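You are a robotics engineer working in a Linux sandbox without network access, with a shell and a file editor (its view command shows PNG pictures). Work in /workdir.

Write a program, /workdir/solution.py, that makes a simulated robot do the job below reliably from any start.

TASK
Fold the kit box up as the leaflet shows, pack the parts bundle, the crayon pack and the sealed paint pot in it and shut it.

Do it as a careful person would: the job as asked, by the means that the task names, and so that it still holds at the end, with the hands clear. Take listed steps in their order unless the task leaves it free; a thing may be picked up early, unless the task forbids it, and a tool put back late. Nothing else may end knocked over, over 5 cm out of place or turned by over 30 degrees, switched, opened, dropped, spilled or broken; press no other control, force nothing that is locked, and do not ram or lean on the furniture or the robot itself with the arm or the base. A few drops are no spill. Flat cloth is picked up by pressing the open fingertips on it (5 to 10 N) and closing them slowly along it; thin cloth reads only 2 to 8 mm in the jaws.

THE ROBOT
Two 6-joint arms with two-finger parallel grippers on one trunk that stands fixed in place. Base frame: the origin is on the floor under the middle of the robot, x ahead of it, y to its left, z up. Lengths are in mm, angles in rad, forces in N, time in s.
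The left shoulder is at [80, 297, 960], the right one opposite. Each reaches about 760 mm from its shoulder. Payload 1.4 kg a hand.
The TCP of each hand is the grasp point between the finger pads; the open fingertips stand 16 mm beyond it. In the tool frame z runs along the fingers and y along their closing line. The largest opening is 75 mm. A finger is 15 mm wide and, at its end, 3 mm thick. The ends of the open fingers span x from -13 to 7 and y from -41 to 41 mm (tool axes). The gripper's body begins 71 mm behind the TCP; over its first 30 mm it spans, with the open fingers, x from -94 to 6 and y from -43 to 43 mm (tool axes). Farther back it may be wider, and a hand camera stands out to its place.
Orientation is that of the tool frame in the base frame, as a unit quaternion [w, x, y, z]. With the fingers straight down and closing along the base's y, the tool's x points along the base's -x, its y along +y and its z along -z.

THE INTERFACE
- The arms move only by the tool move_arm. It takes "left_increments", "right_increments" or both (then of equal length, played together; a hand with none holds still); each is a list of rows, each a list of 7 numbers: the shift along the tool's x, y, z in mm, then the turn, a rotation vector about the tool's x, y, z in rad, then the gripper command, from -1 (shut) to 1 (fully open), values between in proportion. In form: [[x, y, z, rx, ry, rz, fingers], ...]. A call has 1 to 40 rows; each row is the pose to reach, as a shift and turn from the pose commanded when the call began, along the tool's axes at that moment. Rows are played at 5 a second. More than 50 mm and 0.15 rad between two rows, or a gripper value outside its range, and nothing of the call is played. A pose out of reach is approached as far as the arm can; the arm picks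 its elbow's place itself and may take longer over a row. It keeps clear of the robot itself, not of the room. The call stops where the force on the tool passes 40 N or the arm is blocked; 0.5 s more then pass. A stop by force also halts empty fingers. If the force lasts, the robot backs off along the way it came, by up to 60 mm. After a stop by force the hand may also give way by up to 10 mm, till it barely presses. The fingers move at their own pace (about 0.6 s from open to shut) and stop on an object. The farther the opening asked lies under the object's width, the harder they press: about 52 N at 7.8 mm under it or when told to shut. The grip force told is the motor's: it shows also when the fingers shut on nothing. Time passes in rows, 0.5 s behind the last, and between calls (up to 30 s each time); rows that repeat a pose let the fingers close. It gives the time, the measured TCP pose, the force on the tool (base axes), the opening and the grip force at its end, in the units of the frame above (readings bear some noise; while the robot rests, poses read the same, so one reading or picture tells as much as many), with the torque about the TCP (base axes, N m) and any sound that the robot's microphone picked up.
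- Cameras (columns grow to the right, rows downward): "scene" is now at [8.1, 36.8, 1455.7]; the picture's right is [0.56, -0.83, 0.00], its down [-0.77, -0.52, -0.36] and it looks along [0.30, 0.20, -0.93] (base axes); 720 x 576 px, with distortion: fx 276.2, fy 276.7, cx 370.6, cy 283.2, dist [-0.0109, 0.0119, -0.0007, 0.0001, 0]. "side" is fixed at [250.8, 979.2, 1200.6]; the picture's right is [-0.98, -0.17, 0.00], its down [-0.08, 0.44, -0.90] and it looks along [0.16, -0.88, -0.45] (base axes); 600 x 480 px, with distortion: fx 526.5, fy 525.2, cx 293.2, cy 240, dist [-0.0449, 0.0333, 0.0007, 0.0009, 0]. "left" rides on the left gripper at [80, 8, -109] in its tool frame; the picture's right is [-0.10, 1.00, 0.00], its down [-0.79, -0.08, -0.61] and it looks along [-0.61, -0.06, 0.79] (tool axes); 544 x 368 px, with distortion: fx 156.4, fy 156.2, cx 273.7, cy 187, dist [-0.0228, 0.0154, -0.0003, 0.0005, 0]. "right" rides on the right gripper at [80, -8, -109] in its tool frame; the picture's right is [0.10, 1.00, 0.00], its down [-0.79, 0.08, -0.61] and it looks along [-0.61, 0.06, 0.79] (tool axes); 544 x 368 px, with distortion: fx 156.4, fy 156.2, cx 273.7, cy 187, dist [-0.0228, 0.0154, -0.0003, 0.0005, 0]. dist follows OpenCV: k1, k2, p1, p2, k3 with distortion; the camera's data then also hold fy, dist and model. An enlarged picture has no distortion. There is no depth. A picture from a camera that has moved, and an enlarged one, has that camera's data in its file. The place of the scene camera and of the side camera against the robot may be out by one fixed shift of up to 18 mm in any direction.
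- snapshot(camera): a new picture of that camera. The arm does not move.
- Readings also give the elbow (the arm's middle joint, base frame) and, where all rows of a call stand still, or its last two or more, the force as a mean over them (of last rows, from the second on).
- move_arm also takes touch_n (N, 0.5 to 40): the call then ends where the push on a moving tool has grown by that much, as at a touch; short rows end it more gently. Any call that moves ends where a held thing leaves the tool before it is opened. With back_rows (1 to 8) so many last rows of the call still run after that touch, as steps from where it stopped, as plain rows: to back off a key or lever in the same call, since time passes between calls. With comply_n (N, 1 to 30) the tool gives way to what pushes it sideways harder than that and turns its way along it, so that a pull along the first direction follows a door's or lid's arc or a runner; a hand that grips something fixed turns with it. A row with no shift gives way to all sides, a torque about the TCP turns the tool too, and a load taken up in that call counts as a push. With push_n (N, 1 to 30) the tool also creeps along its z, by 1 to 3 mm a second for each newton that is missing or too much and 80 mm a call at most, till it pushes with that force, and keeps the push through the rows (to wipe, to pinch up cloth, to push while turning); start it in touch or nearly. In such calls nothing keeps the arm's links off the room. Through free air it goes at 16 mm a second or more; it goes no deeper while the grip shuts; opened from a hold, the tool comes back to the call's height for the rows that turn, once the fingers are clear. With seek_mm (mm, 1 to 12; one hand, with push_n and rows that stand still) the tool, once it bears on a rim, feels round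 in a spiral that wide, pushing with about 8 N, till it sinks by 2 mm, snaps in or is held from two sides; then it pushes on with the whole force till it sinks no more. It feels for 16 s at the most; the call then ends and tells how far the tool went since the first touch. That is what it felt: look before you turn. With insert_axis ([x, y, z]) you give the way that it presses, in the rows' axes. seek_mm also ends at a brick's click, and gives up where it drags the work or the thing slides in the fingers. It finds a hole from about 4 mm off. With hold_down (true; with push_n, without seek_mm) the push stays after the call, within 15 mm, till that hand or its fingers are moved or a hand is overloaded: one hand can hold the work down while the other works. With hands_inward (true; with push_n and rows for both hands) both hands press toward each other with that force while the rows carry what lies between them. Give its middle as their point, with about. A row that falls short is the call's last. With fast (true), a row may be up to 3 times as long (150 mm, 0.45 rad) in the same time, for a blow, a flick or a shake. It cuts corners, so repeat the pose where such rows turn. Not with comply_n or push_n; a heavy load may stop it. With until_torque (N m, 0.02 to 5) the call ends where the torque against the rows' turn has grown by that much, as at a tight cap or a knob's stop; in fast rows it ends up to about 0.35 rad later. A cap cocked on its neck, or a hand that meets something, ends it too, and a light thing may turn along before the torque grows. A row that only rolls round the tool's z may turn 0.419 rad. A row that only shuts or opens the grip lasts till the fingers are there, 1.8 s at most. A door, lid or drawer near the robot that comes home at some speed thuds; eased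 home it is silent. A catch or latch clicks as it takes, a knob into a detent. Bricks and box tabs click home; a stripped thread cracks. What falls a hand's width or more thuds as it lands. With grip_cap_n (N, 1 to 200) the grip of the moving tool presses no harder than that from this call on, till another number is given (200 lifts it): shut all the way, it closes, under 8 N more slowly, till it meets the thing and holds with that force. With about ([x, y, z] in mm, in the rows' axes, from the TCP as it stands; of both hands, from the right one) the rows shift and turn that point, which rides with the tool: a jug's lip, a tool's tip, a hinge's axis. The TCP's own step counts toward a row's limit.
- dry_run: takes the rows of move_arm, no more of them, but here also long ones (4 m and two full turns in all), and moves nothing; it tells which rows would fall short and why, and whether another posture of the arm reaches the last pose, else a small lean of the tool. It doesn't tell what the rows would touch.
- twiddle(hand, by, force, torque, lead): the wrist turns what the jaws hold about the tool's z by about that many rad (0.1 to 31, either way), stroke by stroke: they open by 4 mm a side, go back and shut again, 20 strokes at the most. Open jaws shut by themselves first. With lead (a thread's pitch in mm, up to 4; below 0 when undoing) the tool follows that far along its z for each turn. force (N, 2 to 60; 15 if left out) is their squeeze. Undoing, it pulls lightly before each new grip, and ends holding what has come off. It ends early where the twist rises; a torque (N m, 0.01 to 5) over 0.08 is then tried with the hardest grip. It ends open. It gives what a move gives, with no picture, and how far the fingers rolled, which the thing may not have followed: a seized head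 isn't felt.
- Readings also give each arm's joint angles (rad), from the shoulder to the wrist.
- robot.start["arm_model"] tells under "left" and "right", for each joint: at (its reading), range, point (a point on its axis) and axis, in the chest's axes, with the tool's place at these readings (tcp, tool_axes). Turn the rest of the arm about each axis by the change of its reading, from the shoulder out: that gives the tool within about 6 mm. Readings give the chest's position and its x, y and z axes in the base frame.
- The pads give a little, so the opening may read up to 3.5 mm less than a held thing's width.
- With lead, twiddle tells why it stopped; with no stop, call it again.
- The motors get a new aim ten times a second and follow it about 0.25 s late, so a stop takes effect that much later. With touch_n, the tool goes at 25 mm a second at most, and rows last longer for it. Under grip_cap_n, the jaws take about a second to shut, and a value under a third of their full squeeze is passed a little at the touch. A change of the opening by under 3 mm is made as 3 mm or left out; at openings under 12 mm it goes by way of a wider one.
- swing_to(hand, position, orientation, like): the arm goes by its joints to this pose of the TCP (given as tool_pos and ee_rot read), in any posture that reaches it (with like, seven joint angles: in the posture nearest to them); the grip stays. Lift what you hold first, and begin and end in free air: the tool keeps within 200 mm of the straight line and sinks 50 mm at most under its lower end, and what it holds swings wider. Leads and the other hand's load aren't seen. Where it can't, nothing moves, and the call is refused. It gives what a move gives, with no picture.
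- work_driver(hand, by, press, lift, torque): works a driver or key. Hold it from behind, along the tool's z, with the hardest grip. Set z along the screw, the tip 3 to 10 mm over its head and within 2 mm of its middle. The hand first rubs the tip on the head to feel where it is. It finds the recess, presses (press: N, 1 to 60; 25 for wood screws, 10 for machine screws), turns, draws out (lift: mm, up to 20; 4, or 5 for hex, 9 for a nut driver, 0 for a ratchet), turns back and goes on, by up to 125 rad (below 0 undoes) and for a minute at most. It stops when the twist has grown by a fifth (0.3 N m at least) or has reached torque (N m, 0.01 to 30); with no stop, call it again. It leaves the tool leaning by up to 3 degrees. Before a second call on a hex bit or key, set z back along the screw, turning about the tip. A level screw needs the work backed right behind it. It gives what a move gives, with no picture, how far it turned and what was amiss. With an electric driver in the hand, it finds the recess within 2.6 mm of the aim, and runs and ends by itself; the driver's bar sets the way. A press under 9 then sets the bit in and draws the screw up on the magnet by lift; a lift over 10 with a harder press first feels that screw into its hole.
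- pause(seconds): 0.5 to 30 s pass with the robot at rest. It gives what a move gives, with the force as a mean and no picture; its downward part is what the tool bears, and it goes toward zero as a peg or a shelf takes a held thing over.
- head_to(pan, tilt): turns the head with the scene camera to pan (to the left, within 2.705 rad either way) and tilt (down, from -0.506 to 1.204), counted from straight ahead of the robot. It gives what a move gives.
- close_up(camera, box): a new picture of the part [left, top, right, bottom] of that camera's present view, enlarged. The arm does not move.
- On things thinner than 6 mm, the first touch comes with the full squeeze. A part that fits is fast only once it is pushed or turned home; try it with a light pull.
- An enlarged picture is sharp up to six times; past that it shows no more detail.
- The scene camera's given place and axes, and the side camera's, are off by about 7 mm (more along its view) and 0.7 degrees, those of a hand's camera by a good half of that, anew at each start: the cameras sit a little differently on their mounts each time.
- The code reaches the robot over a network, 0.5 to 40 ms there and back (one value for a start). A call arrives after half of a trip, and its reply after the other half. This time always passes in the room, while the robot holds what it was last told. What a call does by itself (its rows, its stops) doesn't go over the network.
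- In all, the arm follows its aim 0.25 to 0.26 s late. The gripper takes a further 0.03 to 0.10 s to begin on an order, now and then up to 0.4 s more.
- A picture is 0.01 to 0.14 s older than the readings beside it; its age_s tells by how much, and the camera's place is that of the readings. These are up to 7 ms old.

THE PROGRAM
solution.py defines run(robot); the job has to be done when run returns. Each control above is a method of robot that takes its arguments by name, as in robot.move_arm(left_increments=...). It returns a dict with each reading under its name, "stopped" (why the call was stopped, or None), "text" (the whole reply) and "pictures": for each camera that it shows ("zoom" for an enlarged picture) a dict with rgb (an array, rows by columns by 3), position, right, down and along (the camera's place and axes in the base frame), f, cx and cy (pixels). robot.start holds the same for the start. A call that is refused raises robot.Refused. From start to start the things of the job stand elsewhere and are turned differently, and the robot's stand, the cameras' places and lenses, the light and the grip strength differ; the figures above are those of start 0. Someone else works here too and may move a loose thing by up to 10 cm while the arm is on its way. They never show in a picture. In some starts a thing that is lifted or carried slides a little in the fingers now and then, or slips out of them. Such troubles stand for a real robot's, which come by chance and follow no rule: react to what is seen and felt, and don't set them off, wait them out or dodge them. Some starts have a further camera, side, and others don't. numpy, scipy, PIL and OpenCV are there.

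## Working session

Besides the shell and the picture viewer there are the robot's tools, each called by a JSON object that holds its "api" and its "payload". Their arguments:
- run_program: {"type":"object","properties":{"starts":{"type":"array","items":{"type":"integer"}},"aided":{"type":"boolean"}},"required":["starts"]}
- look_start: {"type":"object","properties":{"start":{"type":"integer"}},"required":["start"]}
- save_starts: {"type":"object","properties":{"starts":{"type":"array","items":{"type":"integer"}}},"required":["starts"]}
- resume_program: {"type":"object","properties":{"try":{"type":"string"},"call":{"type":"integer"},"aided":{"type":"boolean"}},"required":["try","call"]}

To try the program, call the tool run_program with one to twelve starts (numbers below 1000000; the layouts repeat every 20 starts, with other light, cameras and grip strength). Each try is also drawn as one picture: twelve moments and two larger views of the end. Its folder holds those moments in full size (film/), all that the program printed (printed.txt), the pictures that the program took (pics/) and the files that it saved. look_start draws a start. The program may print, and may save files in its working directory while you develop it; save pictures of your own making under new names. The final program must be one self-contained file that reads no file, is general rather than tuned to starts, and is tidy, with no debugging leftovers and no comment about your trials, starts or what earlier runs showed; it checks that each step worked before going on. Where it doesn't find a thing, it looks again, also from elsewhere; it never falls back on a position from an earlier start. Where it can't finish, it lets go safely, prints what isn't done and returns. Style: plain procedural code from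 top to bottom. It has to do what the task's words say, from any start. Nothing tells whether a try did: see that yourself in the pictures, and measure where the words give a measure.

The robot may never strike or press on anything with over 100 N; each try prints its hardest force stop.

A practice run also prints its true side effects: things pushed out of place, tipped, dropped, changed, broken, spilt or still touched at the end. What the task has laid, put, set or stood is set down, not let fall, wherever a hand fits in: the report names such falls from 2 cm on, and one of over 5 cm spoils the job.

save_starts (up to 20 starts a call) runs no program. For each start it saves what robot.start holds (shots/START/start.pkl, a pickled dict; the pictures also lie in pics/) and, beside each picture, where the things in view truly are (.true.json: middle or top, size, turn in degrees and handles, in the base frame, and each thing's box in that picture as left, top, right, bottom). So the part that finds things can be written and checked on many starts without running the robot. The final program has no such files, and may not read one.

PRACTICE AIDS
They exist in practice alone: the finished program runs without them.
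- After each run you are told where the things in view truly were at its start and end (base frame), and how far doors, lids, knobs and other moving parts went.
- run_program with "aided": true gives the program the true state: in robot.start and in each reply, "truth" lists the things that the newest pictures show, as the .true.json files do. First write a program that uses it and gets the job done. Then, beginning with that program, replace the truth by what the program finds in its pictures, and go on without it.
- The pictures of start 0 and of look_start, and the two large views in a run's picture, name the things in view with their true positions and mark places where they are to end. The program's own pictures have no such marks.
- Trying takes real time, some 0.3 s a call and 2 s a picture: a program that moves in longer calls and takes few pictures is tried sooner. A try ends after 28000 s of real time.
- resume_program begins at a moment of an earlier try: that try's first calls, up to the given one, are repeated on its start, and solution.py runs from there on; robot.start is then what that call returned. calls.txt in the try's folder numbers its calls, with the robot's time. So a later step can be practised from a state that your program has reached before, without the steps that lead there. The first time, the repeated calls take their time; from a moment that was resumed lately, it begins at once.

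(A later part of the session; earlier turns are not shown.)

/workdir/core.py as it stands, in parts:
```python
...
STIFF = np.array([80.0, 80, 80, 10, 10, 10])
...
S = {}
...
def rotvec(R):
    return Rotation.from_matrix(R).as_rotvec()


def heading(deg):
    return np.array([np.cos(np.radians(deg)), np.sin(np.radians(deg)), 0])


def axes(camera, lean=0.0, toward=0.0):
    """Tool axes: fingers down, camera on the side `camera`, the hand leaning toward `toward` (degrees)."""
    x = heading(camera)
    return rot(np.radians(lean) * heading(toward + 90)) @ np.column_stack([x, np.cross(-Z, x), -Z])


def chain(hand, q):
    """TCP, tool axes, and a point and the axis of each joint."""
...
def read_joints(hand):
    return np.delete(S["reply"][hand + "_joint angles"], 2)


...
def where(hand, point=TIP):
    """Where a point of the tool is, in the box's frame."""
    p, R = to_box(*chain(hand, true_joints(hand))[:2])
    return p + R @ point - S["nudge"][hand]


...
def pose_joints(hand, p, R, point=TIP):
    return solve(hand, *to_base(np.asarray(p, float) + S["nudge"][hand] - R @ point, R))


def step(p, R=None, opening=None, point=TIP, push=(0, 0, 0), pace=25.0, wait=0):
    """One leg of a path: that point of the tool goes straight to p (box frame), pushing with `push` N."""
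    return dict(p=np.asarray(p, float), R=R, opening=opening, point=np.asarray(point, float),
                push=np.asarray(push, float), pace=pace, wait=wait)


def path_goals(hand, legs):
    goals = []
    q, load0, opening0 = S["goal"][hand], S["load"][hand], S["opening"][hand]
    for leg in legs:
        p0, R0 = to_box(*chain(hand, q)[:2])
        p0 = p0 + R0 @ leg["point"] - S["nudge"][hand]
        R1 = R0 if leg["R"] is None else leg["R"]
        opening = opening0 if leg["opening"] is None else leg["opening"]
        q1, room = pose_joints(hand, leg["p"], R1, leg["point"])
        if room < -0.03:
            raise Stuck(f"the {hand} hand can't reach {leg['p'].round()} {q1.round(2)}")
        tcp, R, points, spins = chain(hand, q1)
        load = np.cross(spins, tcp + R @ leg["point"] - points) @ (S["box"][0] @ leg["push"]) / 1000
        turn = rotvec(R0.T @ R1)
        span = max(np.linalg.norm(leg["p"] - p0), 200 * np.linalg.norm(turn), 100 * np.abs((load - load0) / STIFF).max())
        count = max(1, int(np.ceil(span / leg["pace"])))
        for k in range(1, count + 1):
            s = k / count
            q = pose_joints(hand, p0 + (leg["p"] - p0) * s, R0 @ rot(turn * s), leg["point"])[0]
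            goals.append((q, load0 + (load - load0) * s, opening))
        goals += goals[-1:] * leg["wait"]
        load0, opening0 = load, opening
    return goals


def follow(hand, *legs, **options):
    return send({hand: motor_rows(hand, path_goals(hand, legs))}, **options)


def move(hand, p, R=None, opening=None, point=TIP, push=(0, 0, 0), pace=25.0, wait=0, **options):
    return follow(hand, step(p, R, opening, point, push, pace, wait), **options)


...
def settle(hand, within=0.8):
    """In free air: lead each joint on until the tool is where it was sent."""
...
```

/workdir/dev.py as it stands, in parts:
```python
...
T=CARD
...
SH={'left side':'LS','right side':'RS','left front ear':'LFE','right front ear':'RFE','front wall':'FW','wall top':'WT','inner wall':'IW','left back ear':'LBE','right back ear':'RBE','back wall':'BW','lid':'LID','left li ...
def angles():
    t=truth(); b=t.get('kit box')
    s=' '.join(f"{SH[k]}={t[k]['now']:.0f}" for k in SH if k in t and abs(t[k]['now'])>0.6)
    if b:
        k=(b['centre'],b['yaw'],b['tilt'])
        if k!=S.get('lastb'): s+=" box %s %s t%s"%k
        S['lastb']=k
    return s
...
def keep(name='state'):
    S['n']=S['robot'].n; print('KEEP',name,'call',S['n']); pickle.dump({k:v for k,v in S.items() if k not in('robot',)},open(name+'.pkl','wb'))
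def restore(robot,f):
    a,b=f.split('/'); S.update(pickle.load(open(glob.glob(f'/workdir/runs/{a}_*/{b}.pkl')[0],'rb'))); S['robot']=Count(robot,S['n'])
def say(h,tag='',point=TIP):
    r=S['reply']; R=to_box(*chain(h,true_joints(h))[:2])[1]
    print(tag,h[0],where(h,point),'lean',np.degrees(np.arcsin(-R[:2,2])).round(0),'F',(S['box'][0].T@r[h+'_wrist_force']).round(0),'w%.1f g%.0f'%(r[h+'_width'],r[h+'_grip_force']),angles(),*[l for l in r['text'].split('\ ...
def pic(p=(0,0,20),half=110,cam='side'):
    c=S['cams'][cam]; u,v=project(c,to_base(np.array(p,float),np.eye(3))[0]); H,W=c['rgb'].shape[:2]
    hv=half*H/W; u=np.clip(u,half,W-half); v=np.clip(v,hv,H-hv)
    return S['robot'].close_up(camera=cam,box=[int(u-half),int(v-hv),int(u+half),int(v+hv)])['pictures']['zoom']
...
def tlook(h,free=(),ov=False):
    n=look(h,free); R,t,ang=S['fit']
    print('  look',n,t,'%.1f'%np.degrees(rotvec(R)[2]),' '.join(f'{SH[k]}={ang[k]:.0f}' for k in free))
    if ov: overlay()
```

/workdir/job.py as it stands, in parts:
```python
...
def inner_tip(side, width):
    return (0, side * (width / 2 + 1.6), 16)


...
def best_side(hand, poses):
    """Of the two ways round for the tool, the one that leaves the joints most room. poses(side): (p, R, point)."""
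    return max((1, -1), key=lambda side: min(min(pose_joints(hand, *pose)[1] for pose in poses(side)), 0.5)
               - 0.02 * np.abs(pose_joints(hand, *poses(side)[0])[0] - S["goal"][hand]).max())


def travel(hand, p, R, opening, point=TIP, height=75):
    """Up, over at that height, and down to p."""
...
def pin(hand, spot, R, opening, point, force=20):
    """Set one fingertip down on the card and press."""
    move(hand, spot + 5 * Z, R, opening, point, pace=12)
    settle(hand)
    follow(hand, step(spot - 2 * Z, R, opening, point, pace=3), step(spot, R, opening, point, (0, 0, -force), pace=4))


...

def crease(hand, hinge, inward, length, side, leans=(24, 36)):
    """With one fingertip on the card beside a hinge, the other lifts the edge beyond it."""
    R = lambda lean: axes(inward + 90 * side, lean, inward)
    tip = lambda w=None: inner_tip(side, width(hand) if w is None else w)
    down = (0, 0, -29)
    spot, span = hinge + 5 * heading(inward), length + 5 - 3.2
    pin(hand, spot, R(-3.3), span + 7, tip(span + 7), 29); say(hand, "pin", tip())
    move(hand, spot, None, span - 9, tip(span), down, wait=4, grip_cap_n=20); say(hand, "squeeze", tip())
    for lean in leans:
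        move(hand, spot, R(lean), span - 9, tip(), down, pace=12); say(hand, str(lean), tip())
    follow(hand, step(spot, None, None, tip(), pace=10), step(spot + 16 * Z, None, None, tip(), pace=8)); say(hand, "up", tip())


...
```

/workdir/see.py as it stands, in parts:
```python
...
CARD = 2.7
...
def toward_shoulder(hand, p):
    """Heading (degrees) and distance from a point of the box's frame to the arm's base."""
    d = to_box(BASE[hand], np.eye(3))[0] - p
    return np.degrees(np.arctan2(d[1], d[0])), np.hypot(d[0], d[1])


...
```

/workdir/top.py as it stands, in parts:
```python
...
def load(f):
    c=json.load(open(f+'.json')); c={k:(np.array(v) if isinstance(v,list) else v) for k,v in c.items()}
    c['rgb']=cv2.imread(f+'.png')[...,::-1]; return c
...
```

{"api": "resume_program", "payload": {"try": "032_start18", "call": 78, "aided": true}}

```text
start 18: the program ran to its end; ended at 153 s after 21 calls; force stops 0; side effects: none; picture: runs/033_start18/film.png
truly, at the start (base frame, mm): kit box middle [376.0, 122.0, 741.0], turned 35.0 degrees; parts bundle middle [658.0, -39.0, 755.0], turned -37.0 degrees; kit box inside top [375.0, 123.0, 743.0], turned 35.0 degrees; crayon pack middle [610.0, -103.0, 755.0], turned -37.0 degrees; sealed paint pot middle [563.0, -168.0, 759.0], turned -37.0 degrees; kit box left side middle [284.0, 57.0, 741.0], turned to 0.0 degrees (shut 90.0, open 0.0); kit box left front ear middle [342.0, -25.0, 741.0], turned to 0.0 degrees (shut 90.0, open 0.0); kit box back wall middle [319.0, 204.0, 741.0], turned to -0.0 degrees (shut 90.0, open 0.0); kit box left back ear middle [227.0, 139.0, 741.0], turned to 0.0 degrees (shut 90.0, open 0.0); kit box front wall middle [434.0, 40.0,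 741.0], turned to -0.0 degrees (shut 90.0, open 0.0); kit box wall top middle [446.0, 22.0, 741.0], turned to 0.0 degrees (shut 90.0, open 0.0); kit box right side middle [468.0, 187.0, 741.0], turned to 0.0 degrees (shut 90.0, open 0.0); kit box inner wall middle [459.0, 4.0, 741.0], turned to 0.0 degrees (shut 90.0, open 0.0); kit box lid middle [264.0, 282.0, 741.0], turned to 0.0 degrees (shut 90.0, open 0.0); kit box right back ear middle [411.0, 268.0, 741.0], turned to 0.0 degrees (shut 90.0, open 0.0); kit box left lid wing middle [178.0, 225.0, 741.0], turned to 0.0 degrees (shut 90.0, open 0.0)
truly, at the end (base frame, mm): kit box middle [378.0, 122.0, 742.0], turned 35.0 degrees; parts bundle middle [658.0, -39.0, 755.0], turned -37.0 degrees; kit box inside top [377.0, 123.0, 743.0], turned 35.0 degrees; crayon pack middle [610.0, -103.0, 755.0], turned -37.0 degrees; sealed paint pot middle [563.0, -168.0, 759.0], turned -37.0 degrees; kit box right front ear middle [496.0, 99.0, 767.0], turned to 69.4 degrees (shut 90.0, open 0.0); kit box front wall middle [437.0, 40.0, 742.0], turned to 0.3 degrees (shut 90.0, open 0.0); kit box wall top middle [449.0, 22.0, 742.0], turned to 0.0 degrees (shut 90.0, open 0.0); kit box inner wall middle [462.0, 5.0, 742.0], turned to -0.0 degrees (shut 90.0, open 0.0); kit box right side middle [462.0, 181.0, 758.0], turned to 65.0 degrees (shut 90.0, open 0.0); kit box left front ear middle [360.0, 8.0, 767.0], turned to 80.2 degrees (shut 90.0, open 0.0); kit box left side middle [296.0, 63.0, 759.0], turned to 65.6 degrees (shut 90.0, open 0.0); kit box right back ear middle [404.0, 262.0, 758.0], turned to -1.4 degrees (shut 90.0, open 0.0); kit box back wall middle [320.0, 204.0, 742.0], turned to -0.0 degrees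 (shut 90.0, open 0.0); kit box left back ear middle [238.0, 144.0, 758.0], turned to -0.4 degrees (shut 90.0, open 0.0); goods board middle [610.0, -103.0, 743.0], turned -37.0 degrees
truly, parts that move: kit box left side turns from 90 (shut) to 0 (open) degrees: 0 at the start, 0 to 134.6 on the way, 65.6 at the end; kit box left front ear turns from 90 (shut) to 0 (open) degrees: 0 at the start, -0.5 to 136.2 on the way, 80.2 at the end; kit box back wall turns from 90 (shut) to 0 (open) degrees: -0 at the start, -0.2 to 0.2 on the way, -0 at the end; kit box left back ear turns from 90 (shut) to 0 (open) degrees: 0 at the start, -0.4 to 0.1 on the way, -0.4 at the end; kit box front wall turns from 90 (shut) to 0 (open) degrees: -0 at the start, -0 to 0.4 on the way, 0.3 at the end; kit box wall top turns from 90 (shut) to 0 (open) degrees: 0 at the start, 0 to 0 on the way, 0 at the end; kit box right side turns from 90 (shut) to 0 (open) degrees: 0 at the start, 0 to 135.6 on the way, 65 at the end; kit box inner wall turns from 90 (shut) to 0 (open) degrees: 0 at the start, 0 to 0 on the way, -0 at the end
held l [-62.5 -67.1   4.9] lean [8. 0.] F [ 0.  3. 16.] w35.3 g0 LS=66 RS=70 LFE=136 RFE=-1 RBE=-1
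back l [-58.2 -69.    4. ] lean [7. 1.] F [-1. -2. 16.] w31.9 g0 LS=66 RS=70 LFE=117 RFE=-1 RBE=-1 box [380.0, 118.0, 741.0] 35.0 t0
back l [-56.6 -73.    4.2] lean [6. 3.] F [-0. -4. 13.] w32.3 g0 LS=66 RS=70 LFE=95 RFE=-1 RBE=-1
back l [-55.1 -74.    3.8] lean [5. 3.] F [-1.  5. 13.] w39.1 g0 LS=66 RS=70 LFE=82 RFE=-1 RBE=-1 box [379.0, 119.0, 741.0] 35.0 t0
back l [-59.5 -78.2   4.6] lean [5. 4.] F [-0.  1. 15.] w48.3 g0 LS=66 RS=70 LFE=80 RFE=-1 RBE=-1
off l [-58.5 -81.   54. ] lean [5. 4.] F [-1.  4. -3.] w48.3 g0 LS=66 RS=70 LFE=80 RFE=-1 RBE=-1
  look 66 [ 2.4  3.2 -0.1] -0.6 RS=68
pin l [ 38.7 -67.7   1.4] lean [-7.  1.] F [-3.  4. 13.] w72.2 g0 LS=66 RS=70 LFE=80 RFE=-1 RBE=-1
sweep l [ 36.2 -69.2   1.6] lean [-5.  5.] F [ 2. -7. 13.] w65.0 g0 LS=66 RS=76 LFE=80 RFE=22 RBE=-1
sweep l [ 36.7 -69.2   1.6] lean [-4.  6.] F [ 2. -5. 13.] w40.3 g0 LS=66 RS=87 LFE=80 RFE=69 RBE=-1 box [380.0, 119.0, 741.0] 35.0 t0
sweep l [ 42.1 -68.8   0.4] lean [-8.  0.] F [-1.  4. 16.] w35.7 g0 LS=66 RS=65 LFE=80 RFE=139 RBE=-1 box [381.0, 119.0, 741.0] 35.0 t0
KEEP ear call 96
off l [ 54.7 -79.9  53.2] lean [-5.  4.] F [-1.  4. -2.] w39.5 g0 LS=66 RS=65 LFE=80 RFE=69 RBE=-1 box [378.0, 122.0, 742.0] 35.0 t0
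  look 73 [-3.3  0.3  0.4] 0.8 RS=61 RFE=72
KEEP state call 99
```

```bash
cd /workdir; cat > solution.py <<'E'
import sys; sys.path.insert(0,'/workdir')
from job import *
def run(robot):
    restore(robot,'033/ear'); hand='left'; m=-1
    corner = np.array([-94 * m, -78.1, CARD])
    spot = corner + [54 * m, 12, 0]
    poses = []
    for edge in ((-20, 10), (-18, -3), (-15, -13), (-6, -18), (4, -19), (12, -15), (18, -9), (21, 1), (20, 10), (17, 17)):
        d = np.subtract((54, 12), edge)
        w = np.sqrt(d @ d - 36)
        way = 90 + m * (np.degrees(np.arctan2(d[1], d[0]) + np.arctan2(6, w)) - 90)
        poses.append((axes(way + 90 * m, 7, way), w - 1.6, inner_tip(m, w - 1.6)))
    follow(hand,*[step(spot,*pose,(0,0,-16),pace=8) for pose in poses[8:5:-1]]); say(hand,'back')
    follow(hand,step(spot, *poses[6], pace=15), step(spot + 50 * Z, *poses[6], pace=15)); say(hand, "off")
    keep('ears')
    tlook(hand)
    hinge=np.array([0,-118.7,CARD]); L=41.3
    side=best_side(hand, lambda side: [(hinge, axes(90 + 90 * side, lean, 90), TIP) for lean in (-6,45)])
    travel(hand, hinge + 45 * Z, axes(90 + 90 * side), L + 9, inner_tip(side, L + 9)); tlook(hand)
    keep('strip')
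    crease(hand,hinge,90,L,side,(24,36,44))
    pic((0,-100,10),110)
    keep()
E
```

```text
(no output)
```

{"api": "resume_program", "payload": {"try": "033_start18", "call": 96, "aided": true}}

```text
start 18: the program ran to its end; ended at 180 s after 21 calls; force stops 0; side effects: none; picture: runs/034_start18/film.png
truly, at the start (base frame, mm): kit box middle [376.0, 122.0, 741.0], turned 35.0 degrees; parts bundle middle [658.0, -39.0, 755.0], turned -37.0 degrees; kit box inside top [375.0, 123.0, 743.0], turned 35.0 degrees; crayon pack middle [610.0, -103.0, 755.0], turned -37.0 degrees; sealed paint pot middle [563.0, -168.0, 759.0], turned -37.0 degrees; kit box left side middle [284.0, 57.0, 741.0], turned to 0.0 degrees (shut 90.0, open 0.0); kit box left front ear middle [342.0, -25.0, 741.0], turned to 0.0 degrees (shut 90.0, open 0.0); kit box back wall middle [319.0, 204.0, 741.0], turned to -0.0 degrees (shut 90.0, open 0.0); kit box left back ear middle [227.0, 139.0, 741.0], turned to 0.0 degrees (shut 90.0, open 0.0); kit box front wall middle [434.0, 40.0, 741.0], turned to -0.0 degrees (shut 90.0, open 0.0); kit box wall top middle [446.0, 22.0, 741.0], turned to 0.0 degrees (shut 90.0, open 0.0); kit box right side middle [468.0, 187.0, 741.0], turned to 0.0 degrees (shut 90.0, open 0.0); kit box inner wall middle [459.0, 4.0, 741.0], turned to 0.0 degrees (shut 90.0, open 0.0); kit box lid middle [264.0, 282.0, 741.0], turned to 0.0 degrees (shut 90.0, open 0.0); kit box right back ear middle [411.0, 268.0, 741.0], turned to 0.0 degrees (shut 90.0, open 0.0); kit box left lid wing middle [178.0, 225.0, 741.0], turned to 0.0 degrees (shut 90.0, open 0.0)
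truly, at the end (base frame, mm): kit box middle [369.0, 131.0, 742.0], turned 35.0 degrees; parts bundle middle [658.0, -39.0, 755.0], turned -37.0 degrees; kit box inside top [368.0, 132.0, 743.0], turned 35.0 degrees; crayon pack middle [610.0, -103.0, 755.0], turned -37.0 degrees; sealed paint pot middle [563.0, -168.0, 759.0], turned -37.0 degrees; kit box wall top middle [439.0, 30.0, 742.0], turned to -0.2 degrees (shut 90.0, open 0.0); kit box inner wall middle [451.0, 12.0, 742.0], turned to 2.3 degrees (shut 90.0, open 0.0); kit box front wall middle [426.0, 48.0, 742.0], turned to -0.8 degrees (shut 90.0, open 0.0); kit box right front ear middle [486.0, 107.0, 768.0], turned to 69.3 degrees (shut 90.0, open 0.0); kit box left front ear middle [350.0, 14.0, 768.0], turned to 71.2 degrees (shut 90.0, open 0.0); kit box right side middle [453.0, 189.0, 759.0], turned to 64.9 degrees (shut 90.0, open 0.0); kit box left side middle [286.0, 73.0, 759.0], turned to 65.6 degrees (shut 90.0, open 0.0); goods board middle [610.0, -103.0, 743.0], turned -37.0 degrees; kit box back wall middle [312.0, 213.0, 742.0], turned to 0.1 degrees (shut 90.0, open 0.0); kit box right back ear middle [397.0, 271.0, 758.0], turned to -1.3 degrees (shut 90.0, open 0.0); kit box left back ear middle [229.0, 155.0, 758.0], turned to -0.4 degrees (shut 90.0, open 0.0)
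truly, parts that move: kit box left side turns from 90 (shut) to 0 (open) degrees: 0 at the start, 0 to 66.1 on the way, 65.6 at the end; kit box left front ear turns from 90 (shut) to 0 (open) degrees: 0 at the start, 0 to 136.2 on the way, 71.2 at the end; kit box back wall turns from 90 (shut) to 0 (open) degrees: -0 at the start, -0 to 0.1 on the way, 0.1 at the end; kit box left back ear turns from 90 (shut) to 0 (open) degrees: 0 at the start, -0.4 to 0 on the way, -0.4 at the end; kit box front wall turns from 90 (shut) to 0 (open) degrees: -0 at the start, -1 to 0.3 on the way, -0.8 at the end; kit box wall top turns from 90 (shut) to 0 (open) degrees: 0 at the start, -0.2 to 1 on the way, -0.2 at the end; kit box right side turns from 90 (shut) to 0 (open) degrees: 0 at the start, 0 to 87.2 on the way, 64.9 at the end; kit box inner wall turns from 90 (shut) to 0 (open) degrees: 0 at the start, 0 to 2.8 on the way, 2.3 at the end
back l [ 53.  -82.7   3.8] lean [-5.  5.] F [ 1. -4. 15.] w39.5 g0 LS=66 RS=65 LFE=80 RFE=79
off l [ 55.5 -79.4  53.5] lean [-5.  4.] F [-0.  1. -2.] w39.5 g0 LS=66 RS=65 LFE=80 RFE=70 box [378.0, 122.0, 742.0] 35.0 t0
KEEP ears call 98
  look 32 [ 1.4 -0.1  0. ] 0.7 
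  look 68 [-1.   1.3  0.4] -0.2 
KEEP strip call 103
pin l [  -3.2 -112.4   -2.1] lean [ 1. -3.] F [-0. -1. 26.] w50.2 g0 LS=66 RS=65 LFE=80 RFE=70 RBE=-1
squeeze l [  -3.2 -114.3   -2.4] lean [ 1. -3.] F [-1. -4. 25.] w42.9 g18 LS=66 RS=65 LFE=80 RFE=69 WT=1 RBE=-1 box [380.0, 120.0, 742.0] 35.0 t0
   ! stopped in row 8 (left hand): the arm was blocked (hand on something outside); the commanded pose is now the measured one []
24 l [   0.  -125.     8.3] lean [-0. 26.] F [ 2. -1. -0.] w33.8 g0 LS=66 RS=65 LFE=80 RFE=69 IW=2 RBE=-1 box [379.0, 121.0, 742.0] 35.0 t0
   ! stopped in row 8 (left hand): the arm was blocked (hand on something outside); the commanded pose is now the measured one []
36 l [  -0.4 -126.9   11.3] lean [ 0. 39.] F [ 0.  0. -1.] w33.8 g0 LS=66 RS=65 LFE=80 RFE=69 IW=2 RBE=-1 box [377.0, 124.0, 742.0] 35.0 t0
   ! stopped in row 10 (left hand): the arm was blocked (hand on something outside); the commanded pose is now the measured one []
44 l [  -1.7 -125.4    9. ] lean [ 1. 48.] F [-1.  2. -1.] w33.8 g0 LS=66 RS=65 LFE=71 RFE=69 FW=-1 IW=2 RBE=-1 box [371.0, 129.0, 742.0] 35.0 t0
up l [  -0.9 -113.    17.2] lean [ 1. 47.] F [ 0. -4. -5.] w33.8 g0 LS=66 RS=65 LFE=71 RFE=69 FW=-1 IW=2 RBE=-1 box [369.0, 131.0, 742.0] 35.0 t0
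KEEP state call 117
```

```bash
cd /workdir; tail -18 runs/034_start18/calls.txt | cut -c1-220; python3 - <<'E'
import pickle,numpy as np
from see import *
np.set_printoptions(precision=2,suppress=True)
for f in ('026_start18/pin2','034_start18/strip'):
    S.update(pickle.load(open(f'runs/{f}.pkl','rb')))
    h='left'; print(chain(h,S['aim'][h])[0]-chain(h,read_joints(h))[0], np.degrees(S['aim'][h]-read_joints(h)), np.degrees(read_joints(h)))
E
```

```text
100 156.3 s move_arm
101 158.4 s move_arm
102 159.3 s move_arm
103 159.3 s snapshot
104 160.8 s move_arm
105 161.7 s move_arm
106 162.7 s move_arm
107 163.6 s move_arm
108 165.5 s move_arm
109 167.1 s move_arm
110 170.1 s move_arm
111 170.8 s swing_to
112 173.4 s move_arm
113 174.2 s swing_to
114 177.4 s move_arm
115 178.2 s swing_to
116 179.7 s move_arm
117 179.8 s close_up
[-30.58  -0.51 -40.95] [ 0.24  5.74  2.71 -5.5  -7.69  0.12] [ 49.9   37.87 107.89  31.23  92.19  -5.5 ]
[ -3.44  -0.87 -10.31] [ 0.16  0.69  0.96 -1.09 -0.52 -0.39] [  42.69   56.72   60.22   60.62   90.93 -102.39]
```

View /workdir/runs/034_start18/film.png

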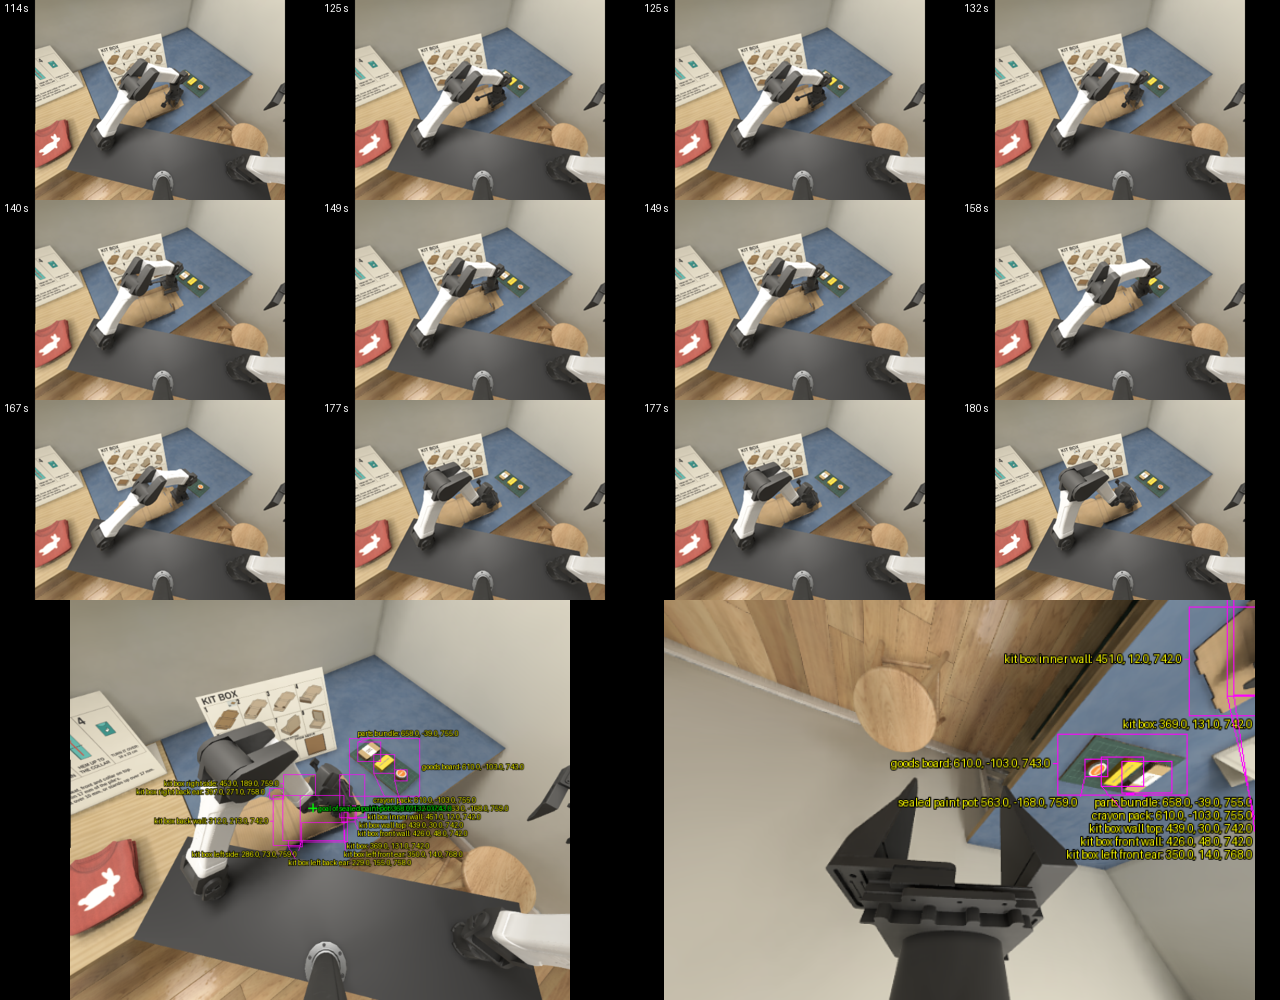

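```bash
cd /workdir; python3 - <<'E'
import pickle,numpy as np
from job import *
S.update(pickle.load(open(f'runs/034_start18/strip.pkl','rb')))
h='left'
def defl(p,R,pt,F):
    q,_=pose_joints(h,p,R,pt); tcp,R1,pts,sp=chain(h,q)
    load=np.cross(sp,tcp+R1@pt-pts)@(S['box'][0]@np.array(F,float))/1000
    t2,R2=chain(h,q+load/STIFF)[:2]
    return round(np.linalg.norm(t2-tcp)),round(np.degrees(np.linalg.norm(rotvec(R1.T@R2)))),np.degrees(load/STIFF).round(),np.degrees(q).round()
for name,p,inw in (('LS',(-89,0,2.7),0),('RS',(89,0,2.7),180),('strip',(0,-114,2.7),90)):
  for side in (1,-1):
    for lean in (-3,24,36):
        print(name,side,lean,*defl(np.array(p),axes(inw+90*side,lean,inw),np.array(inner_tip(side,38)),(0,0,-29)))
E
```

```text
LS 1 -3 53 6 [ 0.  6.  3. -7. -6.  0.] [ 49.  38. 108.  34.  93.  -5.]
LS 1 24 62 8 [  0.   6.   3. -11.   7.  -3.] [ 37.  44. 100.  44.  67. -19.]
LS 1 36 82 15 [  0.   6.   2. -16.  11.  -4.] [ 32.  50.  93.  53.  57. -27.]
LS -1 -3 101 19 [ 0.  6.  4.  8. -4. -0.] [ 48.  25. 132.  23.  93. 174.]
LS -1 24 83 16 [ 0.  6.  3.  1. 11.  3.] [ 32.  31. 123.  35.  68. 156.]
LS -1 36 82 17 [ 0.  6.  3. -5. 16.  4.] [ 26.  38. 116.  45.  59. 146.]
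RS 1 -3 100 16 [0. 8. 4. 1. 9. 0.] [ 11.  42. 101.  39.  88. 136.]
RS 1 24 151 28 [ 0.  8.  5. 14. -4. -3.] [ 21.  32. 123.  12. 110. 145.]
RS 1 36 167 34 [ 0.  8.  5. 17. -9. -4.] [ 26.  32. 130.   0. 121. 147.]
RS -1 -3 74 2 [ 0.  8.  3. -9. -0. -0.] [ 18.  55.  77.  51.  88. -36.]
RS -1 24 100 16 [  0.   8.   4.  -0. -11.   3.] [ 28.  44.  99.  26. 111. -28.]
RS -1 36 113 20 [  0.   8.   4.   2. -16.   4.] [ 32.  43. 106.  16. 123. -26.]
strip 1 -3 100 7 [ 0.  9.  4. -8.  5.  0.] [32. 69. 48. 66. 91. 68.]
strip 1 24 152 26 [ 0.  9.  5.  9. 10. -3.] [27. 45. 98. 15. 79. 65.]
strip 1 36 180 32 [ 0.  9.  5. 16. 12. -4.] [ 25.  42. 112.  -6.  73.  66.]
strip -1 -3 108 13 [ 0.  9.  4. -4. -8. -0.] [  42.   61.   65.   58.   91. -103.]
strip -1 24 178 31 [ 0.  9.  6. 16. -4.  3.] [  39.   40.  108.    8.   84. -104.]
strip -1 36 215 40 [ 0.  9.  6. 24. -2.  4.] [  37.   37.  122.  -14.   80. -104.]
```

```bash
cd /workdir; python3 - <<'E'
import re
s=open('core.py').read()
s=s.replace('''        turn = rotvec(R0.T @ R1)
        span =''','''        bent = chain(hand, q1 + load / STIFF)
        load /= max(1, np.linalg.norm(bent[0] - tcp) / 122, np.linalg.norm(rotvec(R.T @ bent[1])) / 0.39)
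        turn = rotvec(R0.T @ R1)
        span =''')
open('core.py','w').write(s)
s=open('job.py').read()
s=s.replace('def crease(hand, hinge, inward, length, side, leans=(24, 36)):','def crease(hand, hinge, inward, length, side, leans=(24, 36), inside=5, squeeze=20, hold=0):')
s=s.replace('spot, span = hinge + 5 * heading(inward), length + 5 - 3.2','spot, span = hinge + inside * heading(inward), length + inside - 3.2')
s=s.replace('wait=4, grip_cap_n=20','wait=4, grip_cap_n=squeeze')
s=s.replace('down, pace=12); say(hand, str(lean)','down, pace=12, wait=hold * (lean == leans[-1])); say(hand, str(lean)')
open('job.py','w').write(s)
E
cat > solution.py <<'E'
import sys; sys.path.insert(0,'/workdir')
from job import *
def run(robot):
    restore(robot,'034/strip'); hand='left'
    hinge=np.array([0,-125.4,CARD]); L=34.6
    crease(hand,hinge,90,L,-1,(8,16,24,32,40),3.5,12,10)
    pic((0,-100,10),110)
    keep()
E
```

```text
(no output)
```

{"api": "resume_program", "payload": {"try": "034_start18", "call": 103, "aided": true}}

```text
start 18: the program ran to its end; ended at 177 s after 13 calls; force stops 0; side effects: none; picture: runs/035_start18/film.png
truly, at the start (base frame, mm): kit box middle [376.0, 122.0, 741.0], turned 35.0 degrees; parts bundle middle [658.0, -39.0, 755.0], turned -37.0 degrees; kit box inside top [375.0, 123.0, 743.0], turned 35.0 degrees; crayon pack middle [610.0, -103.0, 755.0], turned -37.0 degrees; sealed paint pot middle [563.0, -168.0, 759.0], turned -37.0 degrees; kit box left side middle [284.0, 57.0, 741.0], turned to 0.0 degrees (shut 90.0, open 0.0); kit box left front ear middle [342.0, -25.0, 741.0], turned to 0.0 degrees (shut 90.0, open 0.0); kit box back wall middle [319.0, 204.0, 741.0], turned to -0.0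 degrees (shut 90.0, open 0.0); kit box left back ear middle [227.0, 139.0, 741.0], turned to 0.0 degrees (shut 90.0, open 0.0); kit box front wall middle [434.0, 40.0, 741.0], turned to -0.0 degrees (shut 90.0, open 0.0); kit box wall top middle [446.0, 22.0, 741.0], turned to 0.0 degrees (shut 90.0, open 0.0); kit box right side middle [468.0, 187.0, 741.0], turned to 0.0 degrees (shut 90.0, open 0.0); kit box inner wall middle [459.0, 4.0, 741.0], turned to 0.0 degrees (shut 90.0, open 0.0); kit box lid middle [264.0, 282.0, 741.0], turned to 0.0 degrees (shut 90.0, open 0.0); kit box right back ear middle [411.0, 268.0, 741.0], turned to 0.0 degrees (shut 90.0, open 0.0); kit box left lid wing middle [178.0, 225.0, 741.0], turned to 0.0 degrees (shut 90.0, open 0.0)
truly, at the end (base frame, mm): kit box middle [378.0, 123.0, 742.0], turned 35.0 degrees; parts bundle middle [658.0, -39.0, 755.0], turned -37.0 degrees; kit box inside top [377.0, 124.0, 743.0], turned 35.0 degrees; crayon pack middle [610.0, -103.0, 755.0], turned -37.0 degrees; sealed paint pot middle [563.0, -168.0, 759.0], turned -37.0 degrees; kit box wall top middle [449.0, 23.0, 742.0], turned to -0.9 degrees (shut 90.0, open 0.0); kit box inner wall middle [461.0, 6.0, 745.0], turned to 11.7 degrees (shut 90.0, open 0.0); kit box front wall middle [436.0, 41.0, 742.0], turned to -0.6 degrees (shut 90.0, open 0.0); kit box right front ear middle [495.0, 100.0, 768.0], turned to 69.4 degrees (shut 90.0, open 0.0); kit box left front ear middle [359.0, 9.0, 768.0], turned to 80.2 degrees (shut 90.0, open 0.0); kit box right side middle [461.0, 182.0, 759.0], turned to 64.9 degrees (shut 90.0, open 0.0); kit box left side middle [295.0, 64.0, 759.0], turned to 65.6 degrees (shut 90.0, open 0.0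); goods board middle [610.0, -103.0, 743.0], turned -37.0 degrees; kit box back wall middle [320.0, 205.0, 742.0], turned to 0.1 degrees (shut 90.0, open 0.0); kit box right back ear middle [404.0, 263.0, 758.0], turned to -1.4 degrees (shut 90.0, open 0.0); kit box left back ear middle [238.0, 145.0, 758.0], turned to -0.4 degrees (shut 90.0, open 0.0)
truly, parts that move: kit box left side turns from 90 (shut) to 0 (open) degrees: 0 at the start, 0 to 65.6 on the way, 65.6 at the end; kit box left front ear turns from 90 (shut) to 0 (open) degrees: 0 at the start, 0 to 80.3 on the way, 80.2 at the end; kit box back wall turns from 90 (shut) to 0 (open) degrees: -0 at the start, -0 to 0.1 on the way, 0.1 at the end; kit box left back ear turns from 90 (shut) to 0 (open) degrees: 0 at the start, -0.4 to 0 on the way, -0.4 at the end; kit box front wall turns from 90 (shut) to 0 (open) degrees: -0 at the start, -0.6 to 0.3 on the way, -0.6 at the end; kit box wall top turns from 90 (shut) to 0 (open) degrees: 0 at the start, -0.9 to 9 on the way, -0.9 at the end; kit box right side turns from 90 (shut) to 0 (open) degrees: 0 at the start, 0 to 65.4 on the way, 64.9 at the end; kit box inner wall turns from 90 (shut) to 0 (open) degrees: 0 at the start, 0 to 27.2 on the way, 11.7 at the end
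pin l [  -3.2 -121.4   -1. ] lean [ 1. -3.] F [-1.  1. 26.] w41.4 g0 LS=66 RS=65 LFE=80 RFE=70 RBE=-1
squeeze l [  -3.4 -121.8   -1.4] lean [ 1. -3.] F [-1.  3. 26.] w35.7 g15 LS=66 RS=65 LFE=80 RFE=69 RBE=-1 box [379.0, 121.0, 742.0] 35.0 t0
8 l [  -4.1 -116.3   -1.9] lean [1. 7.] F [-2.  1. 24.] w35.7 g14 LS=66 RS=65 LFE=80 RFE=69 WT=2 IW=10 RBE=-1
16 l [  -4.1 -115.2   -0.8] lean [ 1. 15.] F [-2. -2. 20.] w35.3 g13 LS=66 RS=65 LFE=80 RFE=69 WT=6 IW=14 RBE=-1
24 l [  -5.5 -114.6   -0.8] lean [ 1. 23.] F [-0. -4. 18.] w35.3 g11 LS=66 RS=65 LFE=80 RFE=69 WT=9 IW=20 RBE=-1
32 l [  -5.2 -114.    -0.5] lean [ 0. 30.] F [-1. -2. 17.] w35.0 g9 LS=66 RS=65 LFE=80 RFE=69 WT=9 IW=27 RBE=-1
40 l [  -5.5 -118.2    1.4] lean [ 1. 38.] F [-2. -0. 15.] w25.8 g0 LS=66 RS=65 LFE=80 RFE=69 WT=-1 IW=12 RBE=-1 box [377.0, 123.0, 742.0] 35.0 t0
up l [   0.4 -119.9   15.9] lean [ 0. 40.] F [ 0. -1. -3.] w26.6 g0 LS=66 RS=65 LFE=80 RFE=69 WT=-1 IW=12 RBE=-1 box [378.0, 123.0, 742.0] 35.0 t0
KEEP state call 116
```

```bash
cd /workdir; cat >> job.py <<'E'


def hold_base(spot):
    """The left hand keeps the box from sliding."""
    back = toward_shoulder("left", spot)[0]
    R = axes(back, 20, back)
    travel("left", spot + 25 * Z, R, 0)
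    pin("left", spot, R, 0, (6, 0, 16), 20); say("left", "hold")


def facing(lean, aside):
    """The right hand's axes at the front wall: closing across it, leaning out by `lean` and to the left by `aside`."""
    return rot(np.radians(lean) * X) @ axes(180, aside, 180)


def roll_over(u=0.0):
    hand = "right"
    aside = next(a for a in range(0, 45, 5) if min(pose_joints(hand, [u, v, z], facing(lean, a))[1]
                                                   for v, z, lean in ((-170, 0, 32), (-70, 10, 0), (-70, 70, 0))) > 0.12)
    R = lambda lean: facing(lean, aside)
    nose = lambda w: (6 * min(aside / 10, 1), w / 2 + 3.3, 16)
    at = lambda v, z: np.array([u, v, z])
    print("aside", aside)
    travel(hand, at(-150, 60), R(20), 0, nose(0), 110)
    tlook(hand)
    move(hand, at(-170, 10), R(32), 0, nose(0)); settle(hand)
    move(hand, at(-168, 1), R(32), 0, nose(0), pace=4); say(hand, "down", nose(0)); keep("wedge")
    move(hand, at(-152, 2), R(32), 0, nose(0), pace=5); say(hand, "under", nose(0))
    for v, z, lean in ((-144, 20, 32), (-120, 28, 25), (-98, 28, 15), (-82, 28, 5)):
        move(hand, at(v, z), R(lean), 0, nose(0), pace=8); say(hand, "raise", nose(0))
    pic((0, -80, 30), 110)
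    keep("raised")
    move(hand, at(-85, 64), R(0), 31, nose(31), pace=10); say(hand, "high", nose(31))
    for v, z in ((-67, 62), (-58, 53), (-55, 42)):
        move(hand, at(v, z), R(0), 31, nose(31), pace=5); say(hand, "over", nose(31))
    pic((0, -80, 30), 110)
    for v, z, w in ((-56, 30, 28), (-58, 20, 23), (-59, 11, 20)):
        move(hand, at(v, z), R(0), w, nose(w), pace=4); say(hand, "die", nose(w))
    pic((0, -80, 30), 110)
    keep("die")
    move(hand, at(-70, 11), R(0), 0, nose(9.4), pace=4, wait=4, grip_cap_n=200); say(hand, "squeeze", nose(9.4))
    print(S["reply"]["text"][-300:])
    pic((0, -80, 30), 110)
E
cat > solution.py <<'E'
import sys; sys.path.insert(0,'/workdir')
from job import *
def run(robot):
    restore(robot,'035/state')
    S['angle']['inner wall']=12
    move('left',[0,-100,70],axes(0,10,90))
    hold_base(np.array([20,40,CARD])); keep('hold')
    roll_over()
    keep()
E
```

```text
(no output)
```

{"api": "resume_program", "payload": {"try": "035_start18", "call": 116, "aided": true}}

```text
start 18: the program ran to its end; ended at 216 s after 33 calls; force stops 0; side effects: kit box is still touched; kit box inner is still touched; picture: runs/036_start18/film.png
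truly, at the start (base frame, mm): kit box middle [376.0, 122.0, 741.0], turned 35.0 degrees; parts bundle middle [658.0, -39.0, 755.0], turned -37.0 degrees; kit box inside top [375.0, 123.0, 743.0], turned 35.0 degrees; crayon pack middle [610.0, -103.0, 755.0], turned -37.0 degrees; sealed paint pot middle [563.0, -168.0, 759.0], turned -37.0 degrees; kit box left side middle [284.0, 57.0, 741.0], turned to 0.0 degrees (shut 90.0, open 0.0); kit box left front ear middle [342.0, -25.0, 741.0], turned to 0.0 degrees (shut 90.0, open 0.0); kit box back wall middle [319.0, 204.0, 741.0], turned to -0.0 degrees (shut 90.0, open 0.0); kit box left back ear middle [227.0, 139.0, 741.0], turned to 0.0 degrees (shut 90.0, open 0.0); kit box front wall middle [434.0, 40.0, 741.0], turned to -0.0 degrees (shut 90.0, open 0.0); kit box wall top middle [446.0, 22.0, 741.0], turned to 0.0 degrees (shut 90.0, open 0.0); kit box right side middle [468.0, 187.0, 741.0], turned to 0.0 degrees (shut 90.0, open 0.0); kit box inner wall middle [459.0, 4.0, 741.0], turned to 0.0 degrees (shut 90.0, open 0.0); kit box lid middle [264.0, 282.0, 741.0], turned to 0.0 degrees (shut 90.0, open 0.0); kit box right back ear middle [411.0, 268.0, 741.0], turned to 0.0 degrees (shut 90.0, open 0.0); kit box left lid wing middle [178.0, 225.0, 741.0], turned to 0.0 degrees (shut 90.0, open 0.0)
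truly, at the end (base frame, mm): kit box middle [378.0, 124.0, 741.0], turned 35.0 degrees; parts bundle middle [658.0, -39.0, 755.0], turned -37.0 degrees; kit box inside top [377.0, 125.0, 743.0], turned 35.0 degrees; crayon pack middle [610.0, -103.0, 755.0], turned -37.0 degrees; sealed paint pot middle [563.0, -168.0, 759.0], turned -37.0 degrees; kit box inner wall middle [439.0, 37.0, 753.0], turned to 152.4 degrees (shut 90.0, open 0.0); kit box front wall middle [435.0, 42.0, 745.0], turned to 10.4 degrees (shut 90.0, open 0.0); kit box wall top middle [448.0, 25.0, 750.0], turned to 11.5 degrees (shut 90.0, open 0.0); kit box back wall middle [320.0, 206.0, 741.0], turned to 0.1 degrees (shut 90.0, open 0.0); kit box left front ear middle [359.0, 10.0, 767.0], turned to 80.4 degrees (shut 90.0, open 0.0); kit box right front ear middle [490.0, 102.0, 766.0], turned to 77.8 degrees (shut 90.0, open 0.0); kit box right side middle [460.0, 182.0, 759.0], turned to 69.6 degrees (shut 90.0, open 0.0); kit box right back ear middle [402.0, 263.0, 758.0], turned to -1.3 degrees (shut 90.0, open 0.0); kit box left side middle [295.0, 65.0, 759.0], turned to 67.3 degrees (shut 90.0, open 0.0); kit box left back ear middle [238.0, 147.0, 758.0], turned to -0.4 degrees (shut 90.0, open 0.0); kit box lid middle [265.0, 283.0, 742.0], turned to -0.1 degrees (shut 90.0, open 0.0)
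truly, parts that move: kit box left side turns from 90 (shut) to 0 (open) degrees: 0 at the start, 0 to 67.3 on the way, 67.3 at the end; kit box left front ear turns from 90 (shut) to 0 (open) degrees: 0 at the start, 0 to 82.7 on the way, 80.4 at the end; kit box back wall turns from 90 (shut) to 0 (open) degrees: -0 at the start, -0 to 0.1 on the way, 0.1 at the end; kit box left back ear turns from 90 (shut) to 0 (open) degrees: 0 at the start, -0.4 to 0 on the way, -0.4 at the end; kit box front wall turns from 90 (shut) to 0 (open) degrees: -0 at the start, -0.6 to 39.3 on the way, 10.4 at the end; kit box wall top turns from 90 (shut) to 0 (open) degrees: 0 at the start, -0.9 to 15.3 on the way, 11.5 at the end; kit box right side turns from 90 (shut) to 0 (open) degrees: 0 at the start, 0 to 72.8 on the way, 69.6 at the end; kit box inner wall turns from 90 (shut) to 0 (open) degrees: 0 at the start, 0 to 152.4 on the way, 152.4 at the end
hold l [19.9 37.2  2.2] lean [-9. 17.] F [ 2. -4. 15.] w0.0 g0 LS=66 RS=65 LFE=80 RFE=69 WT=-1 IW=12 RBE=-1 box [378.0, 123.0, 741.0] 35.0 t0
KEEP hold call 124
aside 15
  look 29 [-4.7  2.1 -0. ] -0.0 
down r [  -2.7 -168.9   -2.3] lean [-15. -31.] F [-1. -1.  3.] w0.0 g42 LS=66 RS=65 LFE=80 RFE=69 WT=-1 IW=12 RBE=-1
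KEEP wedge call 132
under r [  -0.5 -160.9   -0.8] lean [-15. -29.] F [ 7. -4.  1.] w0.0 g43 LS=66 RS=65 LFE=80 RFE=69 WT=-1 IW=12 RBE=-1
raise r [  -4.  -151.4    6.3] lean [-14. -30.] F [ 9. -4. -4.] w0.0 g42 LS=66 RS=65 LFE=80 RFE=69 FW=3 WT=1 IW=13 RBE=-1
raise r [  -2.7 -148.1   14.2] lean [-15. -19.] F [ 6. -6. -2.] w0.0 g42 LS=66 RS=65 LFE=80 RFE=69 FW=5 WT=4 IW=18 RBE=-1
raise r [  -2.5 -145.9   17.4] lean [-15.  -6.] F [ 3. -9. -1.] w0.0 g42 LS=66 RS=65 LFE=80 RFE=69 FW=4 WT=7 IW=23 RBE=-1
raise r [  -2.1 -138.2   27.6] lean [-15.   5.] F [ 2. -8.  3.] w0.0 g42 LS=66 RS=65 LFE=80 RFE=69 FW=6 WT=12 IW=33 RBE=-1 box [378.0, 124.0, 741.0] 35.0 t0
KEEP raised call 138
high r [  -2.7 -116.4   51.2] lean [-14.   5.] F [-4. -4. -3.] w30.8 g0 LS=66 RS=65 LFE=80 RFE=69 FW=26 WT=13 IW=51 RBE=-1
over r [ -2.8 -98.4  53.7] lean [-14.   5.] F [-11.  -7.   1.] w30.8 g0 LS=66 RS=65 LFE=80 RFE=69 FW=34 WT=15 IW=65 RBE=-1
over r [ -3.  -87.1  50.9] lean [-15.   5.] F [-4. -5.  5.] w30.8 g0 LS=66 RS=65 LFE=80 RFE=69 FW=39 WT=15 IW=78 RBE=-1
over r [ -3.3 -83.   45. ] lean [-15.   5.] F [-9. -5.  5.] w30.8 g0 LS=66 RS=68 LFE=80 RFE=71 FW=38 WT=15 IW=92 RBE=-1
die r [ -3.1 -83.5  40.4] lean [-15.   5.] F [ 1. -4.  9.] w27.4 g0 LS=66 RS=72 LFE=81 RFE=73 FW=34 WT=15 IW=100 RBE=-1
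die r [ -3.  -85.3  38.7] lean [-15.   5.] F [-4. -5. 10.] w22.8 g0 LS=67 RS=73 LFE=80 RFE=72 FW=31 WT=14 IW=103 RBE=-1
die r [ -3.2 -85.5  18.3] lean [-15.   5.] F [ 1. -2.  6.] w19.4 g0 LS=67 RS=73 LFE=83 RFE=83 FW=16 WT=13 IW=142 RBE=-1
KEEP die call 147
squeeze r [ -2.1 -82.3  13.6] lean [-15.   2.] F [4. 1. 1.] w0.0 g39 LS=67 RS=70 LFE=80 RFE=78 FW=10 WT=12 IW=152 RBE=-1
ngles: [0.789, 1.012, 0.0, 1.117, 0.712, 1.67, 0.206]
right_elbow: [231.8, -126.8, 1100.0]
right joints allow a turn about the tool's z of: [1.745, -0.349]
chest position: [-0.2, -0.0, 960.0]
chest axes: [[1.0, 0.0, 0.0002], [0.0, 1.0, 0.0001], [-0.0002, -0.0001, 1.0]]
head pan, tilt: [0.183, 1.058]
KEEP state call 149
```

```bash
cd /workdir; python3 - <<'E'
s=open('job.py').read()
i=s.index('def facing')
s=s[:i]+'''def facing(lean, aside, turn=0):
    """The right hand's axes at the front wall: closing across it, leaning out by `lean` and to the left by `aside`."""
    return rot(np.radians(turn) * Z) @ rot(np.radians(lean) * X) @ axes(180, aside, 180)


def front_lean():
    return next(a for a in range(0, 45, 5) if min(pose_joints("right", [0, v, z], facing(lean, a))[1]
                                                  for v, z, lean in ((-170, 0, 32), (-70, 10, 0), (-70, 70, 0))) > 0.12)


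def raise_front():
    hand, aside, w = "right", front_lean(), 50
    R = lambda lean, turn=0: facing(lean, aside, turn)
    nose = (6, -w / 2, 16)
    at = lambda v, z: np.array([-6, v, z])
    travel(hand, at(-130, 60), R(15), w, nose, 110)
    tlook(hand, ["wall top"], True)
    move(hand, at(-170, 12), R(33, -aside), w, nose); settle(hand)
    follow(hand, step(at(-168, -3), point=nose, pace=4), step(at(-168, -3), point=nose, push=(0, 0, -5), wait=1)); say(hand, "down", nose)
    z = where(hand, nose)[2]
    follow(hand, step(at(-168, z - 1), point=nose), step(at(-151, z - 1), point=nose, pace=5, wait=1)); say(hand, "under", nose)
    pic((0, -150, 10), 50)
    for v, z, lean in ((-146, 20, 33), (-135, 32, 30), (-110, 32, 18), (-80, 28, 3)):
        move(hand, at(v, z), R(lean, -aside * (lean - 3) / 30), w, nose, pace=8); say(hand, "raise", nose)
    pic((0, -80, 30), 110)
    keep("raised")
    S["reply"] = S["robot"].pause(seconds=3)
    follow(hand, step(at(-115, 40), R(10), 75, nose), step(at(-125, 95), R(10), 75, nose)); say(hand, "off", nose)


def roll_over(u=0.0):
    hand, aside = "right", front_lean()
    R = lambda lean: facing(lean, aside)
    nose = lambda w: (6 * min(aside / 10, 1), w / 2 + 3.3, 16)
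    at = lambda v, z: np.array([u, v, z])
    follow(hand, step(at(-160, 95), R(25), 20, nose(20)), step(at(-150, 45), R(30), 20, nose(20))); say(hand, "behind", nose(20))
    for v, z, lean in ((-125, 45, 25), (-100, 55, 12), (-85, 64, 0)):
        move(hand, at(v, z), R(lean), 31, nose(31), pace=10); say(hand, "high", nose(31))
    keep("high")
    for v, z in ((-67, 62), (-58, 53), (-55, 42)):
        move(hand, at(v, z), R(0), 31, nose(31), pace=5); say(hand, "over", nose(31))
    pic((0, -80, 30), 110)
    for v, z, w in ((-56, 30, 28), (-58, 20, 23), (-59, 11, 20)):
        move(hand, at(v, z), R(0), w, nose(w), pace=4); say(hand, "die", nose(w))
    pic((0, -80, 30), 110)
    keep("die")
    move(hand, at(-70, 11), R(0), 0, nose(9.4), pace=4, wait=4, grip_cap_n=200); say(hand, "squeeze", nose(9.4))
    pic((0, -80, 30), 110)
'''
open('job.py','w').write(s)
s=open('dev.py').read()
s=s.replace('''    s=' '.join(f"{SH[k]}={t[k]['now']:.0f}" for k in SH if k in t and abs(t[k]['now'])>0.6)''','''    la=S.setdefault('la',{}); ch=[k for k in SH if k in t and abs(t[k]['now']-la.get(k,0))>1.5]
    la.update({k:t[k]['now'] for k in ch})
    s=' '.join(f"{SH[k]}={t[k]['now']:.0f}" for k in ch)''')
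s=s.replace('''s+=" box %s %s t%s"%k''','''s+=" box %d,%d,%d %d t%s"%(*k[0],k[1],k[2])''')
open('dev.py','w').write(s)
E
cat > solution.py <<'E'
import sys; sys.path.insert(0,'/workdir')
from job import *
def run(robot):
    restore(robot,'034/strip'); hand='left'
    hinge=np.array([0,-118.7,CARD]); L=41.3
    crease(hand,hinge,90,L,-1,(12,24,33),4,12,8)
    S['angle']['wall top']=12
    move('left',[0,-100,70],axes(0,10,90))
    hold_base(np.array([20,40,CARD])); keep('hold')
    raise_front(); keep('front')
    roll_over()
    keep()
E
```

```text
(no output)
```

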